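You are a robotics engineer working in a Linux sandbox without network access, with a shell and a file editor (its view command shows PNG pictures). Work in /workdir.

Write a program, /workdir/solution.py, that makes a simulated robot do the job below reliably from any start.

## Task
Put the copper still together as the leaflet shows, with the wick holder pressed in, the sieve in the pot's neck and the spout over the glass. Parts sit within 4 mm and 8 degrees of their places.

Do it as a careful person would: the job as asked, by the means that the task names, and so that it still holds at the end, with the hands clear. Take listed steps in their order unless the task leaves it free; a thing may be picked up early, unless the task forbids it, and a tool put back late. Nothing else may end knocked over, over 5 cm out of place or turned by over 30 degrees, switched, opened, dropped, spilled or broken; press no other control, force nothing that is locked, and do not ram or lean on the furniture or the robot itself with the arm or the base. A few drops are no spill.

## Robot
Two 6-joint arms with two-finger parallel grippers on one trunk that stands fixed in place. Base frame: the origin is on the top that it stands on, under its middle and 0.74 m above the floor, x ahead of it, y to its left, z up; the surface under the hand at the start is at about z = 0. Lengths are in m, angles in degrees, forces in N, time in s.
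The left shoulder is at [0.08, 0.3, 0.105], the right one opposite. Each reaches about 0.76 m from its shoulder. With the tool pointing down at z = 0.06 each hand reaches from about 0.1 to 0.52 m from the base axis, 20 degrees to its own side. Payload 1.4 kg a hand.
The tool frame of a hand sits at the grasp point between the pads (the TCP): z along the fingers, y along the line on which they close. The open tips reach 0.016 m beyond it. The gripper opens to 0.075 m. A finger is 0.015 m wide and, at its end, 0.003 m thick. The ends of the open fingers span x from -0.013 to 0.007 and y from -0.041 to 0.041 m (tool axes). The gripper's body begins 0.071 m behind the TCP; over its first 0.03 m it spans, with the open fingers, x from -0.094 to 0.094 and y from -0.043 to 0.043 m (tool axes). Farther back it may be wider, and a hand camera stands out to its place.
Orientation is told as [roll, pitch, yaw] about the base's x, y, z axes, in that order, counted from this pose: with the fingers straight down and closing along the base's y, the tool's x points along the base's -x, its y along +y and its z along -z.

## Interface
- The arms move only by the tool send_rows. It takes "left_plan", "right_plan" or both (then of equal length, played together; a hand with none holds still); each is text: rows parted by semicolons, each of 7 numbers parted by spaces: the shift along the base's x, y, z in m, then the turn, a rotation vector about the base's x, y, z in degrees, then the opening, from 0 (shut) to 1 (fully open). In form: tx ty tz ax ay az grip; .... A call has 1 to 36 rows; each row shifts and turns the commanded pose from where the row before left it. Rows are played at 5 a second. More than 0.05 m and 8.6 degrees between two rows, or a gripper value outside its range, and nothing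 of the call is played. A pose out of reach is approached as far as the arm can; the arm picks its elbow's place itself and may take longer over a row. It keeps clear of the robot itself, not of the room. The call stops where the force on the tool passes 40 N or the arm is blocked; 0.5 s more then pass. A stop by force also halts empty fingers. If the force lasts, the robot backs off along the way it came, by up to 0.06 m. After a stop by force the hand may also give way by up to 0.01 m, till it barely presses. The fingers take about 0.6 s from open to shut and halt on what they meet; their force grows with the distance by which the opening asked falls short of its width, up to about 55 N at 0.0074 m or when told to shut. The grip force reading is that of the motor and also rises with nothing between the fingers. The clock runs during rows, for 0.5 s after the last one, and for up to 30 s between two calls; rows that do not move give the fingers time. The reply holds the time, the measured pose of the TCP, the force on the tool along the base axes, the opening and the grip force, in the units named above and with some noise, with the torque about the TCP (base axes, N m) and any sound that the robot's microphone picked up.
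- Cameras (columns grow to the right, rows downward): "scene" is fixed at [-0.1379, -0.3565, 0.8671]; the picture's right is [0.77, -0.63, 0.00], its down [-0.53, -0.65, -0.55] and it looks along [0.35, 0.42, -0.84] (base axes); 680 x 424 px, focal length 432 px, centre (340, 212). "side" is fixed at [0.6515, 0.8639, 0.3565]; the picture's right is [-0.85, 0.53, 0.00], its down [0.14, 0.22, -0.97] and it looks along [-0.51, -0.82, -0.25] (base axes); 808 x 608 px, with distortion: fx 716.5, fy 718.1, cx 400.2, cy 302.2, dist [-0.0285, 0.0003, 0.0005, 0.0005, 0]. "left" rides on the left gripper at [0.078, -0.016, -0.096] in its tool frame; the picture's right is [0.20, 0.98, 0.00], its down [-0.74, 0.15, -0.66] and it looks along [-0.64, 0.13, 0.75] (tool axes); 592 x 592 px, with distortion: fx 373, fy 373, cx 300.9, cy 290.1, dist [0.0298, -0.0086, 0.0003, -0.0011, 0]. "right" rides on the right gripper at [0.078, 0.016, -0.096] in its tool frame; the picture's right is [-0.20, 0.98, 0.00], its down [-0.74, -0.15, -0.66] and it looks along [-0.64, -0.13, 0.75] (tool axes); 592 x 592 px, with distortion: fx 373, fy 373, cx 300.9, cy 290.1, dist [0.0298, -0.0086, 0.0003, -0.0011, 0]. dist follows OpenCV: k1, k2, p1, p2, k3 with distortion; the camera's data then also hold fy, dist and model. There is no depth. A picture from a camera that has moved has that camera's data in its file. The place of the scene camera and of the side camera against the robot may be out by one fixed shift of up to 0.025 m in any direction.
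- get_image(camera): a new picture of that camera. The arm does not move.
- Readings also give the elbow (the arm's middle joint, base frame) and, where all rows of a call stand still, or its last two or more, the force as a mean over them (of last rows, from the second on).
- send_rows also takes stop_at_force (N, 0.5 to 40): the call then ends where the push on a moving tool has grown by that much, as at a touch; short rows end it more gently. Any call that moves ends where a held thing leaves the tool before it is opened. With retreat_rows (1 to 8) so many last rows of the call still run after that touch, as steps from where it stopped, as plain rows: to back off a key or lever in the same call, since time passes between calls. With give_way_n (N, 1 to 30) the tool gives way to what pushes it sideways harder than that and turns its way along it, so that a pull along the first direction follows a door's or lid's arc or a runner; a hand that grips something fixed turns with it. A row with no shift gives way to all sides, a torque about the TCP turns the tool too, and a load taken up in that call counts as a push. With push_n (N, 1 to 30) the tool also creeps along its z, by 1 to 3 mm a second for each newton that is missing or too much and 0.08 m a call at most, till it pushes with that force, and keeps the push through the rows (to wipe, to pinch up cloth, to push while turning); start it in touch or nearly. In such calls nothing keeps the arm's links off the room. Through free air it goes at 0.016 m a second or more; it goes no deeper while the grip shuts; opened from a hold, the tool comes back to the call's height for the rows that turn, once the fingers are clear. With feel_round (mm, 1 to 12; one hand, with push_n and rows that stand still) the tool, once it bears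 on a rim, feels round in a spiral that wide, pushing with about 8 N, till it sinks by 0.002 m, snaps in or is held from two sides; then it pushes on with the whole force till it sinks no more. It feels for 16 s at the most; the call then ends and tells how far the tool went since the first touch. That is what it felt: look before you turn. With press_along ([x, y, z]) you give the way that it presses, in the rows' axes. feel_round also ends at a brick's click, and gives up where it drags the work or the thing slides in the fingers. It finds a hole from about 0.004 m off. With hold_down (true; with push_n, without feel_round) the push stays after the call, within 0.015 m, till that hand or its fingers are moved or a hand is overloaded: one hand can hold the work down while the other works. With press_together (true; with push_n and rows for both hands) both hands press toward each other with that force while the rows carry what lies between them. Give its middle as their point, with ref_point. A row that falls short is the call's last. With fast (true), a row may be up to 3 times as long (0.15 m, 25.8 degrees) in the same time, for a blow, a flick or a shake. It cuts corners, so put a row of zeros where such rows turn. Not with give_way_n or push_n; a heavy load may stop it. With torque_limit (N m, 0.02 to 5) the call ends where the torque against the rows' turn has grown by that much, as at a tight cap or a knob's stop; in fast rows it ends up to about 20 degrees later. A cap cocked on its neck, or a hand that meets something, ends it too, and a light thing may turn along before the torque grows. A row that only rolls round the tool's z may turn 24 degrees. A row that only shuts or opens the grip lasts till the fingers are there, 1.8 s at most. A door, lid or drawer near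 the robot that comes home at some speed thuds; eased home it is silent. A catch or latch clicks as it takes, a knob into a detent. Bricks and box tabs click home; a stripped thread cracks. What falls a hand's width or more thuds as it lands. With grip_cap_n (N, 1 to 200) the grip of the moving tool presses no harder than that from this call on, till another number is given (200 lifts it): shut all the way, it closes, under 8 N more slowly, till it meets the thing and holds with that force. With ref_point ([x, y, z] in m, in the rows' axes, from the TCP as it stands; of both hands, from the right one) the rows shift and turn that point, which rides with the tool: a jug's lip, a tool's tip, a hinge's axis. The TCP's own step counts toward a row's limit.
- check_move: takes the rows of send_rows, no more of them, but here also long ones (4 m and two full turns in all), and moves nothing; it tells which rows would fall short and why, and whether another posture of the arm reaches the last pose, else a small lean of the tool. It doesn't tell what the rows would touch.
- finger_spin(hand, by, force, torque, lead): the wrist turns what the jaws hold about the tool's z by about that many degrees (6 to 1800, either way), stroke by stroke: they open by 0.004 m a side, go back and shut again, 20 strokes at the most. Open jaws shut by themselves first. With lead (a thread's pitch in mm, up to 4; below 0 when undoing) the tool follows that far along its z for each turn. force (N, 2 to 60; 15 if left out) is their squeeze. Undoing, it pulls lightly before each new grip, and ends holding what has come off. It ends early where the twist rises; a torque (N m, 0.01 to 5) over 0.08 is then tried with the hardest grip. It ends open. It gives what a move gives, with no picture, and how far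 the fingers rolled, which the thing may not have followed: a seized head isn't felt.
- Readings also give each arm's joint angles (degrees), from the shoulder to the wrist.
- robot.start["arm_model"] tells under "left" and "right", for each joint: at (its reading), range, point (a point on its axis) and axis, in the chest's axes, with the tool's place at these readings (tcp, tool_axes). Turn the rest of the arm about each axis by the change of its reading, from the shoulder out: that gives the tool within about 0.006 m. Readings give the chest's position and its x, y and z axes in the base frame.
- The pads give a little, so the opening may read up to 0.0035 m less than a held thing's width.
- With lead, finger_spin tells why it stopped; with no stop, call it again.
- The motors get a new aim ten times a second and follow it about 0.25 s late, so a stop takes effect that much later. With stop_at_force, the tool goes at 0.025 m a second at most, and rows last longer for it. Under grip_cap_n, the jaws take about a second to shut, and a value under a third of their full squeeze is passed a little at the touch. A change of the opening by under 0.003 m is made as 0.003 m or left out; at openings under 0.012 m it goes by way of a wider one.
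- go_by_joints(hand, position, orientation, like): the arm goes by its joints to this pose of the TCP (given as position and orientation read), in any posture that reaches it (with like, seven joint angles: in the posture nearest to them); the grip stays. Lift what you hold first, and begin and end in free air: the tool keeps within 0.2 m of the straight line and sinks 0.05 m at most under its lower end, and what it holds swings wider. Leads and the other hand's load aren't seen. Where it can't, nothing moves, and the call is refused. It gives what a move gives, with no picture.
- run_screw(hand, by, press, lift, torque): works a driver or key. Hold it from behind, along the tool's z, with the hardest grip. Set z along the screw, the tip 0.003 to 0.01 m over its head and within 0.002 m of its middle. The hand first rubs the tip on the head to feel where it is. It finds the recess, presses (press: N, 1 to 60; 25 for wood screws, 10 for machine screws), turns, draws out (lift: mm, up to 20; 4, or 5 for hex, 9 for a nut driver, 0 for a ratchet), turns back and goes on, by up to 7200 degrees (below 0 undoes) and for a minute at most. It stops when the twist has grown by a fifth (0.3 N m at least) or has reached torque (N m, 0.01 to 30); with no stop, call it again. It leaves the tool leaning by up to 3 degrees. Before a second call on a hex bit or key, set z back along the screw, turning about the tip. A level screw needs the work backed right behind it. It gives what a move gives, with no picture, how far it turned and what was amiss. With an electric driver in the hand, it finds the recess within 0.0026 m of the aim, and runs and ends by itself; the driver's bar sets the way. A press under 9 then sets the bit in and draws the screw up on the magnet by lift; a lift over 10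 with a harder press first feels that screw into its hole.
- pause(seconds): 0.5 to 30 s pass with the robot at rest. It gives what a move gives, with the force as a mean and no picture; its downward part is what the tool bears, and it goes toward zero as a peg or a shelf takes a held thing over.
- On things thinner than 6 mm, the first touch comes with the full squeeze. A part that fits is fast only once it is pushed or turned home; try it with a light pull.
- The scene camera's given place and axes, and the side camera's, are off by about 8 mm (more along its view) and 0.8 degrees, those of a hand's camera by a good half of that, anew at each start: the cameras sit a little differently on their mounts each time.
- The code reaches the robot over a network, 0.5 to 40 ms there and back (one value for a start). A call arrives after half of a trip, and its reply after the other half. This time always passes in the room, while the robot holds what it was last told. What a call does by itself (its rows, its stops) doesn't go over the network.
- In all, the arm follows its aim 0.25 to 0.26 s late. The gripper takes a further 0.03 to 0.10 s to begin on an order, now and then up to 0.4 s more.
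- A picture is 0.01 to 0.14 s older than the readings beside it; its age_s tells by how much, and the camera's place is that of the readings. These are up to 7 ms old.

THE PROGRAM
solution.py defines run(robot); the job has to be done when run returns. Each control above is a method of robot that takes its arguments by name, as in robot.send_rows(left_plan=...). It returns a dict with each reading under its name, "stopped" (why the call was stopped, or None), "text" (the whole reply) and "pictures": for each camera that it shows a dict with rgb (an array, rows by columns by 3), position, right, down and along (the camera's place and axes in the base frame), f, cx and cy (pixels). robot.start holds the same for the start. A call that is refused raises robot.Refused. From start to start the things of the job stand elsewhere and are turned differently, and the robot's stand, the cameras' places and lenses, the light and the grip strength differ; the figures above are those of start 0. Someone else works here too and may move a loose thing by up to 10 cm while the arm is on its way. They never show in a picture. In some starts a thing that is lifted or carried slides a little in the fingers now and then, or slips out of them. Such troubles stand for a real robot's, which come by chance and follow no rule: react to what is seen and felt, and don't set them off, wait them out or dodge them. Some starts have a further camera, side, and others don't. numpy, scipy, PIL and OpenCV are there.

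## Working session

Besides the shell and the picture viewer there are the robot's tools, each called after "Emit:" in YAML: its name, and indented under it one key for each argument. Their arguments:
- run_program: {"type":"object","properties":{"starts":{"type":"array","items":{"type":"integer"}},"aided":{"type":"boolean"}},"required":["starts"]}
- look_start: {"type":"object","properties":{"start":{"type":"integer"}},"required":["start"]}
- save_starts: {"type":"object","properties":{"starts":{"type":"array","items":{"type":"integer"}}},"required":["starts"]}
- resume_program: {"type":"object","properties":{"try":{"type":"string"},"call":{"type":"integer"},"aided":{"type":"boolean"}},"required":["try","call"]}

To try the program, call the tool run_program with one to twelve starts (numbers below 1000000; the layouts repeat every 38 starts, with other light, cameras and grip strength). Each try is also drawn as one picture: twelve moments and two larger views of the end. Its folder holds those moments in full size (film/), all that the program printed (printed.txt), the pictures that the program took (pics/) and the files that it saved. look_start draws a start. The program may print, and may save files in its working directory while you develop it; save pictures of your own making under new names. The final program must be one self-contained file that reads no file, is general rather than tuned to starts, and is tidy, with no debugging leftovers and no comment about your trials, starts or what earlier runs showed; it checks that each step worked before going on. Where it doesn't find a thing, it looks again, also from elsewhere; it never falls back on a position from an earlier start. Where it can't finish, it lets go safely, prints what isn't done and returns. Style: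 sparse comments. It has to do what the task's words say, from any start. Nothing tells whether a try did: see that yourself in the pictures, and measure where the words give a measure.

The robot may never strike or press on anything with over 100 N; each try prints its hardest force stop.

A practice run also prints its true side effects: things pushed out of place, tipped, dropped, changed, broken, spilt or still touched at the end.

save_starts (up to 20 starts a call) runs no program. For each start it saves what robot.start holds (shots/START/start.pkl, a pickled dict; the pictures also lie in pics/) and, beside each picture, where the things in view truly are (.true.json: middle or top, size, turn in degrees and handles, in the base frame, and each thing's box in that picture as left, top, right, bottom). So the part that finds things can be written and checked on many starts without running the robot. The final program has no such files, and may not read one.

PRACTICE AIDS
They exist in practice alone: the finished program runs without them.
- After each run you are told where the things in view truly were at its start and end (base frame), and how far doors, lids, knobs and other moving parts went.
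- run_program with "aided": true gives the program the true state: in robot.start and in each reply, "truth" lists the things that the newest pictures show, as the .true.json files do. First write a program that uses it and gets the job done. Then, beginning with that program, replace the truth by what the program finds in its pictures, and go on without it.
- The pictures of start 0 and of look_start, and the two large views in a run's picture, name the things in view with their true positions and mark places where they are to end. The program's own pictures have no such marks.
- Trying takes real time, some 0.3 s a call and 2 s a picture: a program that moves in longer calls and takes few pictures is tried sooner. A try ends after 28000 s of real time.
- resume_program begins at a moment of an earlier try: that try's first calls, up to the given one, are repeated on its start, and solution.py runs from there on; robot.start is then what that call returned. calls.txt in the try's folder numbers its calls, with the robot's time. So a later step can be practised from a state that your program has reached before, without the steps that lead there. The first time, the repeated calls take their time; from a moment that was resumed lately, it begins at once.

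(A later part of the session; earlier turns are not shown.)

```bash
cd /workdir && cat src/a_kin.py src/b_geom.py
```

```text
"""Puts the copper still together with two arms and their hand cameras."""
import base64
import zlib
from collections import namedtuple
from functools import cached_property

import cv2
import numpy as np
from scipy.sparse.csgraph import dijkstra
from scipy.spatial import ConvexHull, cKDTree
from scipy.spatial.transform import Rotation

MM, DEG = 1e-3, np.pi / 180
UP = np.array([0.0, 0.0, 1.0])
FAR = 0.05


class Trouble(Exception):
    """A step did not go as planned."""


# ---------------------------------------------------------------- poses

def dot(a, b):
    return (a * b).sum(-1)


def norm(v):
    return np.linalg.norm(v, axis=-1)


def unit(v):
    v = np.asarray(v, float)
    return v / np.maximum(norm(v), 1e-12)[..., None]


def pose(R=None, p=(0, 0, 0)):
    p = np.asarray(p, float)
    R = np.eye(3) if R is None else np.asarray(R, float)
    T = np.zeros(np.broadcast_shapes(R.shape[:-2], p.shape[:-1]) + (4, 4))
    T[..., :3, :3], T[..., :3, 3], T[..., 3, 3] = R, p, 1
    return T


def shift(p):
    return pose(None, p)


def spin(axis, angle):
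    """Turns about the x, y or z axis (0, 1, 2)."""
    c, s, i, j = np.cos(angle), np.sin(angle), (axis + 1) % 3, (axis + 2) % 3
    T = np.zeros(np.shape(angle) + (4, 4)) + np.eye(4)
    T[..., i, i], T[..., i, j], T[..., j, i], T[..., j, j] = c, -s, s, c
    return T


def inv(T):
    R = T[..., :3, :3].swapaxes(-1, -2)
    return pose(R, -(R @ T[..., :3, 3:])[..., 0])


def apply(T, points):
    return np.asarray(points) @ T[..., :3, :3].swapaxes(-1, -2) + (T[..., None, :3, 3] if T.ndim > 2 else T[:3, 3])


def nudge(T, step):
    """T shifted by step[:3] and turned about its origin by step[3:], both in the outer axes."""
    return pose(Rotation.from_rotvec(step[..., 3:]).as_matrix() @ T[..., :3, :3], T[..., :3, 3] + step[..., :3])


def offset(A, B):
    """The step that nudges A to B."""
    turn = Rotation.from_matrix(B[..., :3, :3] @ A[..., :3, :3].swapaxes(-1, -2)).as_rotvec()
    return np.concatenate([B[..., :3, 3] - A[..., :3, 3], turn], -1)


def small(step):
    return nudge(np.eye(4), np.asarray(step, float))


def tilt(T):
    return np.arccos(np.clip(T[..., 2, 2], -1, 1))


# ---------------------------------------------------------------- kinematics

SIDE = {'left': 1.0, 'right': -1.0}
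DOWN = np.diag([-1.0, 1.0, -1.0])
UPPER, FORE, FORE_BEND, WRIST, TOOL_Z, TOOL_X = 0.264, 0.25224, 13.76 * DEG, 0.074, 0.1663, 0.044
LIMITS = DEG * np.array([[-145, -80, 42, -88, -80, -118], [145, 110, 165, 88, 80, 118]])
FULL = 0.075


def foot(hand):
    return np.array([0.06, 0.3 * SIDE[hand], 0.105])


def links(q):
    """Frames of the upper arm, forearm, wrist and tool, from the arm's foot."""
    q = np.moveaxis(np.asarray(q, float), -1, 0)
    upper = spin(2, q[0]) @ shift([0.02, 0, 0]) @ spin(1, q[1])
    fore = upper @ shift([0, 0, UPPER]) @ spin(1, q[2])
    wrist = fore @ shift([-FORE * np.sin(FORE_BEND), 0, FORE * np.cos(FORE_BEND)]) @ spin(1, q[3])
    tool = wrist @ shift([0, 0, WRIST]) @ spin(0, -q[4]) @ spin(2, q[5]) @ shift([TOOL_X, 0, TOOL_Z])
    return upper, fore, wrist, tool


def joints(T):
    """Joint angles for tool poses given from the arm's foot; out of reach, the elbow is straight."""
    x, z = T[..., :3, 0], T[..., :3, 2]
    knuckle = T[..., :3, 3] - TOOL_Z * z - TOOL_X * x
    q0 = np.arctan2(knuckle[..., 1], knuckle[..., 0])
    out = np.stack([np.cos(q0), np.sin(q0), 0 * q0], -1)
    across = np.cross(UP, out)
    pitch = np.arctan2(dot(z, out), z[..., 2]) % (2 * np.pi)
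    r, h = dot(knuckle, out) - 0.02 - WRIST * np.sin(pitch), knuckle[..., 2] - WRIST * np.cos(pitch)
    bend = np.arccos(np.clip((r * r + h * h - UPPER ** 2 - FORE ** 2) / (2 * UPPER * FORE), -1, 1))
    q1 = np.arctan2(r, h) - np.arctan2(FORE * np.sin(bend), UPPER + FORE * np.cos(bend))
    x0 = out * np.cos(pitch)[..., None] - UP * np.sin(pitch)[..., None]
    return np.stack([q0, q1, bend + FORE_BEND, pitch - q1 - bend - FORE_BEND,
                     np.arcsin(np.clip(dot(z, across), -1, 1)), np.arctan2(dot(x, np.cross(z, x0)), dot(x, x0))], -1)


def room(q):
    """How far the joints are from their limits and the wrist from the base axis, as an angle."""
    elbow, pitch = q[..., 1] + q[..., 2], q[..., 1:4].sum(-1)
    out = 0.02 + UPPER * np.sin(q[..., 1]) + FORE * np.sin(elbow - FORE_BEND) + WRIST * np.sin(pitch)
    return np.minimum(np.minimum(q - LIMITS[0], LIMITS[1] - q).min(-1), 4 * (out - 0.06))


def read_pose(reply, hand):
    R = Rotation.from_euler('xyz', reply[hand + '_orientation'], degrees=True).as_matrix() @ DOWN
    return pose(R, reply[hand + '_position'])


def mount(hand):
    s = SIDE[hand]
    u, _, vt = np.linalg.svd([[0.2031 * s, -0.7389, -0.6425], [0.9792, 0.1533 * s, 0.1333 * s], [0, -0.6562, 0.7546]])
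    return pose(u @ vt, [0.078, -0.016 * s, -0.096])
from a_kin import *


# ---------------------------------------------------------------- solids

def spread(counts):
    """For runs of the given lengths: the run of each element and the fraction along it."""
    counts = np.maximum(np.ceil(counts), 1).astype(int)
    run = np.repeat(np.arange(len(counts)), counts)
    return run, (np.arange(len(run)) - (np.cumsum(counts) - counts)[run] + 0.5) / counts[run]


def bezier(points, count):
    a, b, c, d = np.array(points, float)
    t = np.linspace(0, 1, count)[:, None]
    return (1 - t) ** 3 * a + 3 * t * (1 - t) ** 2 * b + 3 * t * t * (1 - t) * c + t ** 3 * d


class Lathe:
    """A turned solid about z. Profile rows: radius, height (mm) and the label of the faces from there on."""

    def __init__(self, profile, at=(0, 0, 0), notch=0.0):
        self.rz = np.array([p[:2] for p in profile], float) * MM
        self.at, self.notch, self.labels = np.array(at, float) * MM, notch * MM, []
        for p in profile[:-1]:
            self.labels.append(p[2] if len(p) > 2 else self.labels[-1])
        self.step = np.diff(self.rz, axis=0)
        self.normal = unit(self.step[:, ::-1] * [1, -1])
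        middle = (self.rz[:, 1].min() + self.rz[:, 1].max()) / 2
        self.centre, self.radius = self.at + middle * UP, norm(self.rz - [0, middle]).max()

    def kept(self, x, y):
        return (x < 0) | (abs(y) >= self.notch)

    def place(self, rz, turn):
        return np.c_[rz[:, 0] * np.cos(turn), rz[:, 0] * np.sin(turn), rz[:, 1]]

    def hit(self, eye, rays):
        o = eye - self.at
        (r0, z0), (dr, dz) = self.rz[:-1].T, self.step.T
        flat = abs(dz) < 1e-7
        slope = dr / np.where(flat, 1, dz)
        aa, ab = dot(rays[:, :2], rays[:, :2])[:, None], (rays[:, :2] @ o[:2])[:, None]
        rise = rays[:, 2:] + 1e-12
        a, b = r0 + slope * (o[2] - z0), slope * rise
        A, B = aa - b * b, ab - a * b
        disc = B * B - A * (o[:2] @ o[:2] - a * a)
        t = (-B - np.sign(dz) * np.sqrt(np.maximum(disc, 0))) / (A + 1e-18)
        u = np.where(disc > 0, (o[2] + t * rise - z0) / np.where(flat, 1, dz), -1)
        t[:, flat] = (z0[flat] - o[2]) / rise
        r2 = o[:2] @ o[:2] + t[:, flat] * (2 * ab + t[:, flat] * aa)
        u[:, flat] = (np.sqrt(np.maximum(r2, 0)) - r0[flat]) / dr[flat]
        ok = (u >= 0) & (u <= 1) & (t > 0)
        if self.notch:
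            ok &= self.kept(o[0] + t * rays[:, :1], o[1] + t * rays[:, 1:2])
        t[~ok] = np.inf
        return t.min(1), t.argmin(1)

    def edges(self, eye, spacing):
        """Points on the creases and the outline, their directions and the outward normals there."""
        o = eye - self.at
        far, bearing = np.hypot(o[0], o[1]), np.arctan2(o[1], o[0])
        (r, z), n, before = self.rz[:-1].T, self.normal, np.roll(self.normal, 1, 0)
        i, u = spread(2 * np.pi * r / spacing)
        turn = 2 * np.pi * u
        view = np.c_[far * np.cos(turn - bearing) - r[i], o[2] - z[i]]
        front, front_before = dot(view, n[i]) > 0, dot(view, before[i]) > 0
        crease = (dot(n, before) < 0.8) | (np.array(self.labels) != np.roll(self.labels, 1))
        ok = (r[i] > 0) & ((front != front_before) | (front & crease[i]))
        i, turn = i[ok], turn[ok]
        c = (r - n[:, 1] * (o[2] - z) / (n[:, 0] + 1e-12)) / (far + 1e-12)
        j, u = spread(norm(self.step) / spacing)
        j, u = j[abs(c[j]) < 1], u[abs(c[j]) < 1]
        side = bearing + np.r_[np.arccos(c[j]), -np.arccos(c[j])]
        j, u = np.tile(j, 2), np.tile(u, 2)
        points = self.place(np.r_[self.rz[i], self.rz[j] + u[:, None] * self.step[j]], np.r_[turn, side])
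        along = np.r_[np.c_[-np.sin(turn), np.cos(turn), 0 * turn], unit(self.place(self.step[j], side))]
        out = self.place(np.r_[unit(n + before)[i], n[j]], np.r_[turn, side])
        ok = self.kept(points[:, 0], points[:, 1])
        return points[ok] + self.at, along[ok], out[ok]

    @cached_property
    def field(self):
        cell, corner = 0.5 * MM, np.array([0, self.rz[:, 1].min() - FAR])
        solid = np.zeros(((self.rz.max(0) + FAR - corner) / cell + 2).astype(int)[::-1], np.uint8)
        cv2.fillPoly(solid, [np.rint((self.rz - corner) / cell).astype(np.int32)], 1)
        inside, outside = (cv2.distanceTransform(m, cv2.DIST_L2, cv2.DIST_MASK_PRECISE) for m in (solid, 1 - solid))
        return cell, corner[1], (outside - inside) * cell

    def distance(self, points):
        cell, low, field = self.field
        x, y, z = (points - self.at).T
        row = np.clip((z - low) / cell + 0.5, 0, len(field) - 1).astype(int)
        return field[row, np.minimum(np.hypot(x, y) / cell + 0.5, field.shape[1] - 1).astype(int)]

    def balls(self, spacing):
        j, u = spread(norm(self.step) / spacing)
        rz = self.rz[j] + (u - u[np.searchsorted(j, j)])[:, None] * self.step[j]
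        i, u = spread(2 * np.pi * rz[:, 0] / spacing)
        return np.c_[self.place(rz[i], 2 * np.pi * u) + self.at, 0 * u]


class Tube:
    """A round tube along a path (mm)."""

    def __init__(self, path, thickness, label):
        self.path, self.bore, self.labels = np.array(path, float) * MM, thickness * MM / 2, [label]
        self.beads = self.middle(0.4 * self.bore)
        self.tree = cKDTree(self.beads)
        self.centre = (self.path.min(0) + self.path.max(0)) / 2
        self.radius = norm(self.path - self.centre).max() + self.bore

    def middle(self, spacing):
        length = np.r_[0, np.cumsum(norm(np.diff(self.path, axis=0)))]
        s = np.linspace(0, length[-1], int(length[-1] / spacing) + 2)
        return np.stack([np.interp(s, length, a) for a in self.path.T], 1)

    def hit(self, eye, rays):
        c = self.beads - eye
        mid = rays @ c.T
        i, j = np.nonzero(mid > np.sqrt(np.maximum(dot(c, c) - self.bore ** 2, 0)))
        t = np.full(len(rays), np.inf)
        np.minimum.at(t, i, mid[i, j] - np.sqrt(np.maximum(mid[i, j] ** 2 - dot(c, c)[j] + self.bore ** 2, 0)))
        return t, np.zeros(len(t), int)

    def edges(self, eye, spacing):
        mid = self.middle(spacing)
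        along = unit(np.gradient(mid, axis=0))
        view = eye - mid - along * dot(eye - mid, along)[:, None]
        lean = np.minimum(self.bore / norm(view), 1)[:, None]
        side = np.cross(along, unit(view)) * np.sqrt(1 - lean ** 2)
        out = np.r_[unit(view) * lean + side, unit(view) * lean - side]
        return np.r_[mid, mid] + self.bore * out, np.r_[along, along], out

    def distance(self, points):
        return self.tree.query(points, distance_upper_bound=2 * FAR)[0] - self.bore

    def balls(self, spacing):
        mid = self.middle(spacing)
        return np.c_[mid, np.full(len(mid), self.bore)]


class Hull:
    """The convex hull of some corners (mm)."""

    def __init__(self, corners, label):
        self.corners, self.labels = np.array(corners, float) * MM, [label]
        hull = ConvexHull(self.corners)
        self.planes = np.unique(hull.equations.round(9), axis=0)
        n = hull.equations[:, :3]
        sides = np.array([(*np.delete(hull.simplices[f], k), f, g) for f in range(len(n))
                          for k, g in enumerate(hull.neighbors[f]) if f < g and n[f] @ n[g] < 0.9999])
        self.ends, self.faces = sides[:, :2], n[sides[:, 2:]]
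        self.centre = (self.corners.min(0) + self.corners.max(0)) / 2
        self.radius = norm(self.corners - self.centre).max()

    def hit(self, eye, rays):
        rate = rays @ self.planes[:, :3].T + 1e-15
        t = -(self.planes[:, :3] @ eye + self.planes[:, 3]) / rate
        near, far = np.where(rate < 0, t, -np.inf).max(1), np.where(rate > 0, t, np.inf).min(1)
        return np.where((near < far) & (near > 0), near, np.inf), np.zeros(len(t), int)

    def edges(self, eye, spacing):
        a, b = self.corners[self.ends.T]
        front = dot(self.faces, (eye - a)[:, None]) > 0
        shown = (front[:, 0] != front[:, 1]) | (front[:, 0] & (dot(self.faces[:, 0], self.faces[:, 1]) < 0.8))
        i, u = spread(norm(b - a) / spacing)
        i, u = i[shown[i]], u[shown[i]]
        return a[i] + (b - a)[i] * u[:, None], unit(b - a)[i], unit(self.faces.sum(1))[i]

    def distance(self, points):
        return (self.planes[:, :3] @ points.T + self.planes[:, 3:]).max(0)

    def balls(self, spacing):
        return np.c_[self.corners, np.zeros(len(self.corners))]


def box(xs, ys, zs, label=''):
    return Hull([(x, y, z) for x in xs for y in ys for z in zs], label)


class Shape:
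    """Some solids that make one body."""

    def __init__(self, *solids):
        self.solids = solids
        points = np.concatenate([s.balls(5 * MM) for s in solids])
        self.low, self.high = (points[:, :3] - points[:, 3:]).min(0), (points[:, :3] + points[:, 3:]).max(0)
        self.centre = (self.low + self.high) / 2
        self.radius = (norm(points[:, :3] - self.centre) + points[:, 3]).max() + MM

    @cached_property
    def balls(self):
        spacing = 4 * MM + self.radius / 10
        balls = np.concatenate([s.balls(spacing) for s in self.solids])
        return balls[np.unique(np.rint(balls[:, :3] / (0.6 * spacing)), axis=0, return_index=True)[1]]

    @cached_property
    def classes(self):
        return [np.array([LABELS.index(label) for label in s.labels]) for s in self.solids]

    def cast(self, T, eye, rays):
        """Distance to the first face that each ray meets, and the class of that face."""
        eye, rays = apply(inv(T), eye), rays @ T[:3, :3]
        best, kind = np.full(len(rays), np.inf), np.zeros(len(rays), int)
        for solid, classes in zip(self.solids, self.classes):
            c = solid.centre - eye
            mid = rays @ c
            near = np.flatnonzero((c @ c - mid * mid < solid.radius ** 2) & (mid > -solid.radius))
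            if len(near):
                t, face = solid.hit(eye, rays[near])
                nearer = t < best[near]
                best[near[nearer]], kind[near[nearer]] = t[nearer], classes[face[nearer]]
        return best, kind

    def distance(self, points):
        return np.min([s.distance(points) for s in self.solids], 0)
```

```bash
cd /workdir && cat src/c_models.py
```

```text
from b_geom import *


# ---------------------------------------------------------------- the kit (mm)

def ring(inner, outer, low, high, bevel, label, **more):
    return Lathe([(inner, low, label), (outer, low), (outer, high), (inner + bevel, high), (inner, high - bevel),
                  (inner, low)], **more)


def post(radius, low, high, label, x=0):
    return Lathe([(0, low, label), (radius, low), (radius, high), (0, high)], at=(x, 0, 0))


def helix():
    turn = np.linspace(270, 1440, 80) * DEG
    return np.r_[bezier([(0, 0, 33.5), (-16.8, -3.4, 36.5), (-15.7, -23.9, 38.3), (0, -21.9, 40)], 14)[:-1],
                 np.c_[21.9 * np.cos(turn), 21.9 * np.sin(turn), 29.14 + 2.305 * turn],
                 bezier([(21.9, 0, 87.1), (23.7, 13.9, 88.5), (3.3, 17.3, 91), (0, 0, 91.8)], 14)[1:]]


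def finger():
    tip = [(x, y, z) for x, z, thick in ((-5, 15.5, 2.3), (6.1, 15.5, 2.3), (6.4, 12.9, 2.8)) for y in (0, thick)]
    mid = [(-27.9, 0, -16.6), (7.9, 0, -16.6), (-27.9, 6.6, -16.6), (8.5, 6.6, -16.6)]
    top = [(x, y, -58) for x in (-55.8, 10.7) for y in (0, 21.9)]
    root = [(x, y, -71) for x in (-100, 10.7) for y in (0, 21.9)]
    return Shape(Hull(tip + mid, 'hand'), Hull(mid + top, 'hand'), Hull(top + root, 'hand'))


LEGS = [(43 * np.cos(a * DEG), 43 * np.sin(a * DEG), 0) for a in (90, 210, 330)]
SHAPES = {
    'board': Shape(
        box((-64.4, 230), (-64.6, 64.6), (0, 19.6), 'board'),
        ring(24.6, 28.1, 19.6, 26.5, 1.1, 'board ring'),
        ring(20.7, 24.1, 19.6, 24.5, 1.1, 'board ring', at=(196, 0, 0)),
        *(ring(4.3, 8, 19.6, 31.6, 1.1, 'board socket', at=at) for at in LEGS),
        ring(36.5, 41.2, 70, 83.6, 1.5, 'board rim', at=(130, 0, 0), notch=8),
        Lathe([(0, 19.6, 'board stand'), (35.9, 19.6), (25.3, 25.1), (25.3, 57), (32, 64.9), (41.2, 64.9), (41.2, 70),
               (0, 70)], at=(130, 0, 0))),
    'strip': Shape(
        box((-100.2, 100.2), (-22.2, 22.2), (0, 19.6), 'strip'),
        *(post(r, 19.6, 19.65, 'strip', x) for r, x in ((7.2, -70), (5.7, -5), (3.1, 70)))),
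    'rack': Shape(
        box((-20.1, 150.1), (-18.1, 18.1), (0, 7.4), 'rack'),
        post(13, 7.4, 104, 'rack'), post(13, 7.4, 21.6, 'rack', 130)),
    'leaflet': Shape(
        Hull([(x, y, z) for x in (-210.4, 210.4) for y, z in ((-96.7, 4.5), (50.4, 259.7), (53, 258.3), (-94, 0))],
             'leaflet')),
    'burner': Shape(Lathe(
        [(0, 0, 'burner'), (23, 0), (23.9, 1), (23.9, 18.8, 'burner top'), (12.1, 30), (8.1, 30), (7.3, 29.2),
         (7.3, 18.4), (0, 18.4)])),
    'wick': Shape(Lathe(
        [(0, 0, 'wick plug'), (5.5, 0), (6.6, 1.1), (6.6, 10.4, 'wick'), (11, 10.4), (11, 21.7),
         (3.3, 21.7, 'wick tip'), (3.3, 28), (0, 28)])),
    'trivet': Shape(
        ring(37.7, 47.9, 58.1, 67.9, 1.5, 'trivet'),
        *(Lathe([(0, 0, 'trivet leg'), (2.6, 0), (3.6, 1), (3.6, 58.1), (0, 58.1)], at=at) for at in LEGS)),
    'pot': Shape(Lathe(
        [(0, 0, 'pot'), (34.6, 0), (35.6, 1), (35.6, 7.7), (43.2, 7.7), (47, 16), (49.2, 24), (50, 32), (48.9, 40),
         (46.3, 48), (41.6, 56), (33.8, 63), (24, 70, 'pot neck'), (24, 89.7), (21.9, 89.7), (20.7, 88.5, 'pot inside'),
         (20.7, 71), (17, 71), (17, 70), (40, 40), (33, 5), (0, 5)])),
    'sieve': Shape(Lathe(
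        [(0, 0, 'sieve'), (19.8, 0), (19.8, 2.5), (2.6, 2.5, 'sieve knob'), (2.6, 20), (6.1, 22.8), (6.1, 35),
         (5, 36.8), (0, 36.8)])),
    'column': Shape(Lathe(
        [(17, 0, 'column foot'), (19.3, 0), (20.1, 0.8), (20.1, 11.6, 'column'), (23.9, 11.6), (23.9, 29.5),
         (24.1, 29.5), (24.1, 36.8), (23.9, 36.8), (23.9, 56.5), (22, 56.5), (20.7, 55.2, 'column inside'), (20.7, 15.6),
         (17, 15.6), (17, 0)])),
    'dome': Shape(Lathe(
        [(0, 0, 'dome foot'), (19, 0), (19.9, 0.9), (19.9, 11.8), (23.8, 11.8, 'dome'), (27.2, 18), (29, 24), (29.4, 30),
         (28.1, 37), (24.3, 44), (17.4, 50), (11.6, 56), (9.5, 60.2, 'dome neck'), (9.5, 74), (7.4, 74), (5.5, 72.1),
         (5.5, 60), (0, 60)])),
    'glass': Shape(Lathe(
        [(0, 0, 'glass'), (19.3, 0), (20.1, 40), (17, 40, 'glass inside'), (17, 6), (0, 6)])),
    'pail': Shape(
        Lathe([(0, 0, 'pail'), (34.5, 0), (35.5, 1), (35.5, 85.3), (37.5, 86.9), (37.5, 89.7), (33.6, 89.7, 'pail inside'),
               (33.6, 2.5), (12, 2.5), (12, 33), (9.8, 33), (5.7, 22), (5.7, 2.5), (0, 2.5)]),
        Tube([(34, 0, 11.5), (54.4, 0, 9.3), (59.9, 0, 4)], 6.2, 'pail spout')),
    'coil': Shape(
        Lathe([(0, 0, 'coil stem'), (4, 0), (5, 1), (5, 33.3), (0, 33.3)]),
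        Tube(helix(), 6.85, 'coil'),
        Lathe([(0, 90.8, 'coil cup'), (4.7, 90.8), (9, 99.3), (9, 116.3), (10.7, 122), (8.9, 122), (5.5, 117.7),
               (5.5, 105), (0, 105)])),
    'pipe': Shape(
        Lathe([(0, 81.2, 'pipe end'), (4, 81.2), (5, 82.2), (5, 93.2), (10.3, 93.2), (10.3, 95.5), (6.1, 98.7, 'pipe well'),
               (6.1, 132.7), (3.7, 132.7), (2.8, 131.8), (2.8, 112), (0, 112)]),
        Lathe([(0, 0, 'pipe end'), (4, 0), (5, 1), (5, 11.8), (10.3, 11.8), (10.3, 14.1), (6.1, 17.3), (0, 17.3)],
              at=(130, 0, 0)),
        Tube(bezier([(0, 0, 98.8), (38.4, 0, 133.7), (139.4, 0, 127.8), (130, 0, 20.3)], 40), 9.6, 'pipe')),
    'thermometer': Shape(Lathe(
        [(0, 0, 'thermometer stem'), (2, 0), (2.5, 0.5), (2.5, 19, 'thermometer'), (14.9, 19), (14.9, 30.4),
         (14.1, 30.4, 'thermometer dial'), (0, 30.4)])),
}
FIXTURES, PARTS = list(SHAPES)[:4], list(SHAPES)[4:]
FINGER, PALM = finger(), Shape(box((-100, 12), (-43, 43), (-95, -62), 'hand'))
LABELS = ['', 'hand', *dict.fromkeys(label for shape in SHAPES.values() for s in shape.solids for label in s.labels)]
OWNER = np.array([list(SHAPES).index(label.split()[0]) if k > 1 else -1 for k, label in enumerate(LABELS)])
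```

```bash
cd /workdir && cat dev/ex.py dev/data.py dev/ba.py
```

```text
"""Exploration helpers (development only)."""
import pickle, time, os
from kin import *
def mount(hand):
    s=SIDE[hand]
    R=np.array([[.2031*s,.9792,0],[-.7389,.1533*s,-.6562],[-.6425,.1333*s,.7546]]).T
    u,_,vt=np.linalg.svd(R)
    return pose(u@vt,[.078,-.016*s,-.096])
BODY=np.array([[x,y,z] for x in(-.1,.1) for y in(-.05,.05) for z in(-.07,-.12)]+[[0,.045,.016],[0,-.045,.016],[.1,0,-.08]])
class Ex:
    def __init__(s,robot):
        s.r=robot; s.last=robot.start; s.log=[]; s.g={'left':1,'right':1}
        s.cmd={h:read_pose(robot.start,h) for h in SIDE}
    def rows(s,h,Ts,g=None,still=1,**kw):
        g=s.g[h] if g is None else g; s.g[h]=g
        rows=[];P=s.cmd[h]
        for T in Ts:
            rows.append(' '.join('%.6f'%v for v in [*(T[:3,3]-P[:3,3]),*np.degrees(rotvec(T[:3,:3]@P[:3,:3].T)),g])); P=T
        rows+=['0 0 0 0 0 0 %g'%g]*still
        while rows:
            r=s.r.send_rows(**{h+'_plan':';'.join(rows[:36])},**kw); rows=rows[36:]
        s.cmd[h]=P; s.last=r
        extra=[l for l in r['text'].split('\n') if 'reach' in l or 'stop' in l or 'sound' in l]
        if r['stopped'] or extra: print(h,r['stopped'],extra)
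        s.log.append(('move',h,P.copy(),{k:v for k,v in r.items() if k!='pictures'}))
        return r
    def goq(s,h,q1,**kw):
        q0=ik(h,s.cmd[h])[0]
        for n in range(1,100):
            Ts=fk(h,q0+(q1-q0)*np.linspace(0,1,n+1)[:,None])
            if np.linalg.norm(np.diff(Ts[:,:3,3],axis=0),axis=1).max()<.04 and np.linalg.norm(rotvec(Ts[1:,:3,:3]@Ts[:-1,:3,:3].swapaxes(1,2)),axis=1).max()<.14: break
        return s.rows(h,Ts[1:],**kw)
    def line(s,h,T,step=.03,**kw):
        P=s.cmd[h]; d=T[:3,3]-P[:3,3]; w=rotvec(T[:3,:3]@P[:3,:3].T)
        n=int(max(1,np.ceil(np.linalg.norm(d)/step),np.ceil(np.linalg.norm(w)/.13)))
        return s.rows(h,[pose(rot(w*k/n)@P[:3,:3],P[:3,3]+d*k/n) for k in range(1,n+1)],**kw)
    def pic(s,c,tag=''):
        r=s.r.get_image(camera=c); p=r['pictures'][c]
        s.log.append(('pic',c,tag,{k:v for k,v in p.items() if k!='rgb'},{k:v for k,v in s.last.items() if k!='pictures'},r.get('truth'),s.cmd.get(c)))
        return p
    def save(s): pickle.dump(s.log,open('log.pkl','wb'))
def safe(h,q,zmin=.125):
    T=fk(h,q); P=apply(T,BODY)
    return (P[...,2].min(-1)>zmin)&((P[...,0]<.5)|(P[...,2]>.29)).all(-1)&(P[...,0].max(-1)<.62)&(np.hypot(P[...,0]-.0,P[...,1]).min(-1)>.13)&(np.hypot(P[...,0]-.06,P[...,1]-.3*SIDE[h]).min(-1)>.13)
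def path_safe(h,q0,q1,zmin=.115): return safe(h,q0+(q1-q0)*np.linspace(0,1,15)[:,None],zmin).all()
def views(h,target,rng,n=200000,dist=(.15,.4),zmin=.125):
    q=np.radians(rng.uniform([-110,-40,30,-20,-60,-110],[110,80,140,84,60,110],(n,6)))
    C=fk(h,q)@mount(h); v=apply(inv(C),np.array([target]))[:,0]; d=np.linalg.norm(v,axis=1)
    ok=(v[:,2]>0)&(abs(v[:,0]/v[:,2])<.2)&(v[:,1]/v[:,2]<-.3)&(v[:,1]/v[:,2]>-.5)&(d>dist[0])&(d<dist[1])
    q=q[ok]; return q[safe(h,q,zmin)]
PARK={h:np.radians([50*SIDE[h],-10,75,70,0,0]) for h in SIDE}

SPH=np.array([[x,y,z,r] for x,y,z,r in
  [(0,s*.04,0,.018) for s in(-1,1)]+[(-.015,s*.045,-.035,.028) for s in(-1,1)]+[(-.04,s*.05,-.085,.05) for s in(-1,0,1)]+
  [(.085,0,-.1,.04),(.03,0,-.11,.035),(-.044,0,-.15,.05),(-.09,0,-.166,.05)]])
def clear(h,q,truth,base=None):
    pts,_,T=chain(h,q); P=np.concatenate([apply(T,SPH[:,:3]),pts[...,[2,3],:],.5*(pts[...,[1,2],:]+pts[...,[2,3],:])],-2); r=np.r_[SPH[:,3],.05,.05,.04,.04]
    d=(P[...,2]-r).min(-1)
    cyl=[(t['centre'][0],t['centre'][1],max(t['size'][:2] if t['tilt']<5 else t['size'])/2,t['foot_top_z'][1]) for t in truth if t['name']!='leaflet']
    sw=[t for t in truth if 'swan' in t['name']][0]['centre']
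    cyl+=[(0,0,.07,1)]+[(x,sw[1]+y,.07,.075) for x in(.32,) for y in(.15,.22,.29,.36)]+[(.32,sw[1]-y,.1,.03) for y in(0,.1)]
    for x,y,R,z in cyl:
        a=np.hypot(P[...,0]-x,P[...,1]-y)-R; b=P[...,2]-z
        d=np.minimum(d,(np.hypot(np.maximum(a,0),np.maximum(b,0))+np.minimum(np.maximum(a,b),0)-r).min(-1))
    G=P[...,:len(SPH),:]; rg=r[:len(SPH)]
    for s in(-1,1): d=np.minimum(d,(np.hypot(G[...,0]-.06,G[...,1]-.3*s)-.07-rg+np.maximum(G[...,2]-.3,0)).min(-1))
    for t in truth:
        if t['name']=='leaflet':
            x0=t['centre'][0]-.115; d=np.minimum(d,(np.maximum((x0-P[...,0])*.87+P[...,2]*.48,abs(P[...,1]-t['centre'][1])-.22)-r).min(-1))
    return np.minimum(d,(.72-P[...,0]-r).min(-1))
def lookposes(h,target,rng,n,dist,elev,row=(-.55,-.25),col=.15,roll=1.2):
    az=rng.uniform(0,2*np.pi,n); el=np.radians(rng.uniform(*elev,n)); d=rng.uniform(*dist,n)
    v=-np.stack([np.cos(az)*np.cos(el),np.sin(az)*np.cos(el),np.sin(el)],1)
    x=unit(np.cross([0,0,1],v)); R=np.stack([x,np.cross(v,x),v],-1)
    R=R@rot(np.c_[np.zeros((n,2)),rng.uniform(-roll,roll,n)])
    ray=unit(np.c_[rng.uniform(-col,col,n),rng.uniform(*row,n),np.ones(n)])
    w=np.cross(ray,[0,0,1.]); R=R@rot(unit(w)*np.arccos(ray[:,2:]))
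    T=pose(R,np.asarray(target)-v*d[:,None])@inv(mount(h)); q,room=ik(h,T)
    ok=room>.05; return q[ok],az[ok],el[ok]
def route(e,h,q1,truth,rng,margin=.008):
    q0=ik(h,e.cmd[h])[0]; u=np.linspace(0,1,25)[:,None]
    ok=lambda a,b:clear(h,a+(b-a)*u,truth).min()>margin
    if ok(q0,q1): return [q1]
    for k in range(300):
        m=np.clip((q0+q1)/2+rng.normal(0,.35,6)*[1,1,1,1,1,1]+[0,-.1,-.2,-.2,0,0],LIMITS[0]+.1,LIMITS[1]-.1)
        if ik(h,fk(h,m))[1]>.05 and ok(q0,m) and ok(m,q1): return [m,q1]
def shoot(e,h,target,truth,rng,dist,elevs,tag,**kw):
    used=[]
    for el in elevs:
        q,az,_=lookposes(h,target,rng,6000,dist,el,**kw)
        if not len(q): continue
        ok=clear(h,q,truth)>.012; q,az=q[ok],az[ok]
        sc=np.min([abs((az-a+np.pi)%(2*np.pi)-np.pi) for a in used],0) if used else rng.random(len(q))
        for i in np.argsort(-sc)[:8]:
            p=route(e,h,q[i],truth,rng)
            if p:
                for a in p: e.goq(h,a,still=1)
                e.pic(h,tag); used.append(az[i]); break
    return len(used)
from ex import *
import cv2,glob
np.set_printoptions(precision=3,suppress=True,linewidth=170)
def load(run):
    d=glob.glob(f'/workdir/runs/{run:03d}_*')[0]
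    L=pickle.load(open(d+'/log.pkl','rb'))
    files=[f for f in sorted(glob.glob(d+'/pics/*.png'),key=lambda f:int(f.split('/')[-1].split('_')[0])) if not f.split('/')[-1].startswith('000_')]
    P=[l for l in L if l[0]=='pic']; out=[]
    assert len(P)==len(files),(len(P),len(files))
    for l,f in zip(P,files):
        p=l[3]; c=l[1]
        K=np.array([[p['f'],0,p['cx']],[0,p.get('fy',p['f']),p['cy']],[0,0,1]])
        u,_,vt=np.linalg.svd(np.stack([p['right'],p['down'],p['along']],1))
        o=dict(cam=c,file=f,K=K,dist=np.array(p.get('dist',np.zeros(5)),float),C=pose(u@vt,p['position']),reply=l[4],truth=l[5],tag=l[2],cmd=l[6],pic=p)
        if c in SIDE: o['T']=read_pose(l[4],c); o['q']=ik(c,o['T'])[0]; o['gap']=l[4][c+'_finger_gap']
        out.append(o)
    return out
def undist(o):
    return cv2.undistort(cv2.imread(o['file']),o['K'],o['dist'])
def six(x): return pose(rot(np.asarray(x)[...,3:6]),np.asarray(x)[...,:3])
CAL0={'left':np.r_[np.radians([.339,.877,-1.397,1.043,-.518,-.78]),.00376,-.0006,-.00412,np.radians([.454,.419,.118])],
      'right':np.r_[np.radians([.201,.207,-.02,-.282,-1.799,.606]),-.003723,-.002033,.005094,np.radians([-.088,.181,.414])]}
def cam0(o):
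    h=o['cam']; x=CAL0[h]; return fk(h,o['q']+x[:6])@mount(h)@six(x[6:])
def proj(K,C,P):
    v=apply(inv(C),P)@K.T; return v[...,:2]/v[...,2:]
def rect(o,C,c,W=60,Z=(-5,100),s=5,ax=(0,0,1),im=None,step=10):
    ax=unit(ax); c=np.array(c,float); e=unit(np.cross(ax,C[:3,3]-c))
    zz,xx=np.mgrid[Z[1]:Z[0]:-1/s,-W:W:1/s]
    uv=proj(o['K'],C,c+xx[...,None]*1e-3*e+zz[...,None]*1e-3*ax).astype('f')
    im=cv2.remap(undist(o) if im is None else im,uv[...,0],uv[...,1],cv2.INTER_CUBIC)
    im=(255*(im/255)**.7).astype('u1')
    for z in range(-200,300,step):
        for x in range(-200,201,step):
            p=(int((x+W)*s),int((Z[1]-z)*s)); cv2.circle(im,p,1,(0,255,0) if x else (255,255,0),-1)
        cv2.putText(im,str(z),(0,int((Z[1]-z)*s)+4),0,.4,(255,255,255),1)
    return im
def truth_of(o,name): return [t for t in o['truth'] if name in t['name']][0]
def plane(o,C,org,ex,ey,X,Y,s,gamma=.6):
    yy,xx=np.mgrid[Y[1]:Y[0]:-1/s,X[0]:X[1]:1/s]
    uv=proj(o['K'],C,np.asarray(org)+xx[...,None]*1e-3*np.asarray(ex)+yy[...,None]*1e-3*np.asarray(ey)).astype('f')
    im=cv2.remap(undist(o),uv[...,0],uv[...,1],cv2.INTER_CUBIC); im=(255*(im/255)**gamma).astype('u1')
    for a in range(-300,301,10):
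        for b in range(-300,301,10): cv2.circle(im,(int((a-X[0])*s),int((Y[1]-b)*s)),1 if a%50 or b%50 else 3,(0,255,0) if a or b else (255,0,255),-1)
    return im
from data import *
from geom import *
import pmodel
from pmodel import build,PAR,DEF
import scipy.sparse as sp, scipy.sparse.linalg as spl
NAMES={'spirit burner':'burner','iron trivet':'trivet','copper pot':'pot','herb sieve':'sieve','copper column':'column','copper onion dome':'dome','small glass':'glass','copper cooling pail':'pail','copper coil':'coil','swan neck pipe':'pipe','round thermometer':'thermo','wick holder':'wick','leaflet':'leaflet'}
def Rz(a): return rot([0,0,np.radians(a)])
def from_truth(t,lie=0):
    n=NAMES[t['name']]; R=Rz(t['yaw'])
    if t['tilt']>3: R=Rz(t['yaw']+lie)@rot([0,np.radians(t['tilt']),0])
    mid=np.array([{'pail':.013,'pipe':.065}.get(n,0),0,t['size'][2]/2])
    return pose(R,np.array(t['centre'])-R@mid)
MIRROR=np.diag([1.,-1,1,1])
BODY=[box((-100,12),(-43,43),(-95,-62),'hand')]
def things(S,o):
    """(key, model name, pose in world) of everything that picture o may show"""
    out=[(k,k,T) for k,T in S['T'].items() if o.get('skip') is None or k not in o['skip']]
    F=tool(S,o)
    for s,M in((1,np.eye(4)),(-1,MIRROR)): out.append(('f%d'%s,'finger',F@pose(None,[0,s*o['gap']/2,0])@M))
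    return out
def tool(S,o,dc=0):
    x=S['cal'][o['cam']]+dc; B=pose(None,[.06,.3*SIDE[o['cam']],.1]); return B@six(x[12:])@inv(B)@fk(o['cam'],o['q']+x[:6])@six(o['d'])
def camera(S,o,dc=0): return tool(S,o,dc)@mount(o['cam'])@six((S['cal'][o['cam']]+dc)[6:12])
def prep(o):
    if 'E' in o: return
    p,n,w=edgels(undist(o)[:,:,::-1]); o['E']=(p,n,w); o.setdefault('d',np.zeros(6))
def outline(S,o,M,px=2.5,maxd=.6):
    C=camera(S,o); eye=C[:3,3]; th=things(S,o); out=[]
    for key,name,T in th:
        e=apply(inv(T),eye)
        for k,s in enumerate(M[name]):
            c=apply(inv(C)@T,s.centre); d=norm(c)
            if d-s.radius>maxd or c[2]<-s.radius: continue
            ky,al,ou=s.edges(e,max(d-s.radius*.7,.08)*px/373)
            if not len(ky): continue
            P=apply(T,s.point(ky)); v=apply(inv(C),P); uv=proj(o['K'],C,P)
            ok=(v[:,2]>.03)&(uv>4).all(1)&(uv<588).all(1)&(P[:,2]>-.001)
            if ok.any(): out.append(dict(key=key,name=name,k=k,T=T,ky=ky[ok],al=al[ok]@T[:3,:3].T,P=P[ok],Q=P[ok]+ou[ok]@T[:3,:3].T*6e-5))
    if not out: return out
    Q=np.concatenate([a['Q'] for a in out]); hid=hidden(BODY,apply(inv(tool(S,o)),eye),apply(inv(tool(S,o)),Q))
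    for key,name,T in th:
        i=np.flatnonzero(~hid); hid[i]=hidden(M[name],apply(inv(T),eye),apply(inv(T),Q[i]))
    i=0
    for a in out:
        ok=~hid[i:i+len(a['P'])]; i+=len(ok)
        for f in('ky','al','P','Q'): a[f]=a[f][ok]
        a['uv']=proj(o['K'],C,a['P']); t=unit(proj(o['K'],C,a['P']+1e-5*a['al'])-a['uv']); a['n']=np.c_[-t[:,1],t[:,0]]
    return [a for a in out if len(a['P'])]
def dbl(n,k): return np.c_[n[:,0]**2-n[:,1]**2,2*n[:,0]*n[:,1]]*k
def models(over={}): return {n:build(n,over) for n in list(NAMES.values())+['board','strip','rack','finger']}
def step(scenes,sig,free=(),freecal=True,use=None,imsd=(.0005,.002),verbose=True):
    M=models(); pars=[k for k in DEF if any(k.startswith(f) for f in free)]
    MP={k:build(k.split('.')[0],{k:1e-3}) for k in pars}
    idx={}; n=0
    def slot(k,m):
        nonlocal n
        if k not in idx: idx[k]=np.arange(n,n+m); n+=m
        return idx[k]
    for k in pars: slot(k,1)
    for si,S in enumerate(scenes):
        for h in SIDE: slot((si,h),18)
        for k in S['T']: slot((si,k),6)
        for j,o in enumerate(S['V']): slot((si,j),6)
    H=np.zeros((n,n)); g=np.zeros(n); stats={}
    for si,S in enumerate(scenes):
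        for j,o in enumerate(S['V']):
            prep(o); out=outline(S,o,M)
            if not out: continue
            C=camera(S,o); F=tool(S,o); K=o['K']
            uv=np.concatenate([a['uv'] for a in out]); nn=np.concatenate([a['n'] for a in out]); own=np.concatenate([np.full(len(a['uv']),i) for i,a in enumerate(out)])
            p,en,ew=o['E']; kk=2*(sig+1)
            d,m=cKDTree(np.c_[uv,dbl(nn,kk)]).query(np.c_[p,dbl(en,kk)],distance_upper_bound=2.5*sig+1.8); ok=np.isfinite(d); m=m[ok]
            r=dot(p[ok]-uv[m],nn[m]); w=np.minimum(ew[ok]/4,1)*np.exp(-.5*(r/sig)**2)*np.exp(-(1-dot(en[ok],nn[m])**2)/.05)
            W=np.bincount(m,w,len(uv)); Rm=np.bincount(m,w*r,len(uv))/(W+1e-9); W=np.minimum(W,3); o['fit']=(W>.8).mean()
            dC=[inv(C)@camera(S,o,1e-6*np.eye(18)[k]) for k in range(18)]; dC=np.array([np.r_[D[:3,3],rotvec(D[:3,:3])] for D in dC]).T/1e-6
            for i,a in enumerate(out):
                if use and a['name'] not in use: continue
                s=own==i; w=W[s]/(sig**2)*.05; r=Rm[s]; P=a['P']; v=apply(inv(C),P)
                st=stats.setdefault(a['name'],[0,0,0]); st[0]+=s.sum(); st[1]+=(W[s]>.8).sum(); st[2]+=((W[s]>.8)*r*r).sum()
                gv=np.c_[a['n']*K[0,0]/v[:,2:],-K[0,0]*dot(a['n'],v[:,:2])/v[:,2]**2]; gw=gv@C[:3,:3].T
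                Jc=-np.c_[gv,np.cross(v,gv)]@dC; cols=[];J=[]
                if a['name']=='finger': Jc[:,:6]=0; Jc[:,12:]=0; w=w*.3
                else:
                    gt=gw@F[:3,:3]; J+=[-np.c_[gt,np.cross(apply(inv(F),P),gt)],np.c_[gw,np.cross(P-a['T'][:3,3],gw)]]; cols+=[idx[si,j],idx[si,a['key']]]
                J.append(Jc); cols.append(idx[si,o['cam']])
                for k in pars:
                    if k.startswith(a['name']+'.'):
                        J.append(dot(apply(a['T'],MP[k][a['k']].point(a['ky']))-P,gw)[:,None]/1e-3); cols.append(idx[k])
                J=np.hstack(J); c=np.concatenate(cols); H[np.ix_(c,c)]+=J.T@(J*w[:,None]); g[c]+=J.T@(w*r)
    def prior(c,x,sd): H[c,c]+=1/np.asarray(sd)**2; g[c]-=x/np.asarray(sd)**2
    for k in pars: prior(idx[k],PAR.get(k,DEF[k][0])-DEF[k][0],DEF[k][1]*.5)
    for si,S in enumerate(scenes):
        for h in SIDE: prior(idx[si,h],S['cal'][h]*freecal,np.r_[[.03]*6,[.004]*3,[.008]*3,[.006]*3,[.01]*3] if freecal else [1e-7]*18)
        for k,T in S['T'].items():
            T0,sd=S['prior'][k]; prior(idx[si,k],np.r_[T[:3,3]-T0[:3,3],rotvec(T[:3,:3]@T0[:3,:3].T)],sd)
        for j,o in enumerate(S['V']): prior(idx[si,j],o['d'],np.repeat(imsd,3))
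    x=np.linalg.solve(H,g)*1.3
    for k in pars: PAR[k]=float(PAR.get(k,DEF[k][0])+x[idx[k]][0])
    for si,S in enumerate(scenes):
        for h in SIDE: S['cal'][h]=S['cal'][h]+x[idx[si,h]]
        for k,T in S['T'].items(): d=x[idx[si,k]]; S['T'][k]=pose(rot(d[3:])@T[:3,:3],T[:3,3]+d[:3])
        for j,o in enumerate(S['V']): o['d']=o['d']+x[idx[si,j]]
    if verbose: print(sig,' '.join('%s %.2f/%.2f'%(k,v[1]/v[0],np.sqrt(v[2]/max(v[1],1))) for k,v in sorted(stats.items())),flush=True)
def overlay(S,o,M=None,s=2,crop=None,edges=False):
    im=undist(o); im=cv2.resize((255*(im/255)**.8).astype('u1'),None,fx=s,fy=s,interpolation=cv2.INTER_CUBIC); o.setdefault('d',np.zeros(6))
    if edges:
        prep(o)
        for u in o['E'][0]: im[int((u[1]+.5)*s),int((u[0]+.5)*s)]=(255,0,0)
    for a in outline(S,o,M or models(),px=4):
        for u in a['uv']: cv2.circle(im,(int((u[0]+.5)*s*16-8),int((u[1]+.5)*s*16-8)),12,(0,255,0),-1,cv2.LINE_AA,4)
    im=im[::-1,::-1]
    return im if crop is None else im[int(crop[1]*s):int(crop[3]*s),int(crop[0]*s):int(crop[2]*s)]
def scene(V,cal,lie={}):
    tr={t['name']:t for o in V for t in o['truth'] if t['name'] in NAMES}; T={};pr={}
    for n,t in tr.items():
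        k=NAMES[n]; T[k]=from_truth(t,lie.get(k,0))
        pr[k]=(T[k],[.0005,.0005,1e-5,1e-4,1e-4,.01] if t['tilt']<3 else [.003,.003,.002,.5,.5,.5])
    c=np.array(tr['swan neck pipe']['centre'])*[1,1,0]; pr['pipe']=(T['pipe'],[.0005,.0005,.0005,.01,.01,.01])
    for k,d in(('board',(-.14,.36,0)),('rack',(0,.065,0)),('strip',(-.197,-.03,0))):
        T[k]=pose(Rz(-90),c+d); pr[k]=(T[k],[.01,.01,1e-5,1e-4,1e-4,.01])
    return dict(V=V,cal={h:np.r_[c,np.zeros(18-len(c))] for h,c in cal.items()},T=T,prior=pr)
def savepar(): 
    import json; json.dump(PAR,open(pmodel.PF,'w'),indent=0)
```

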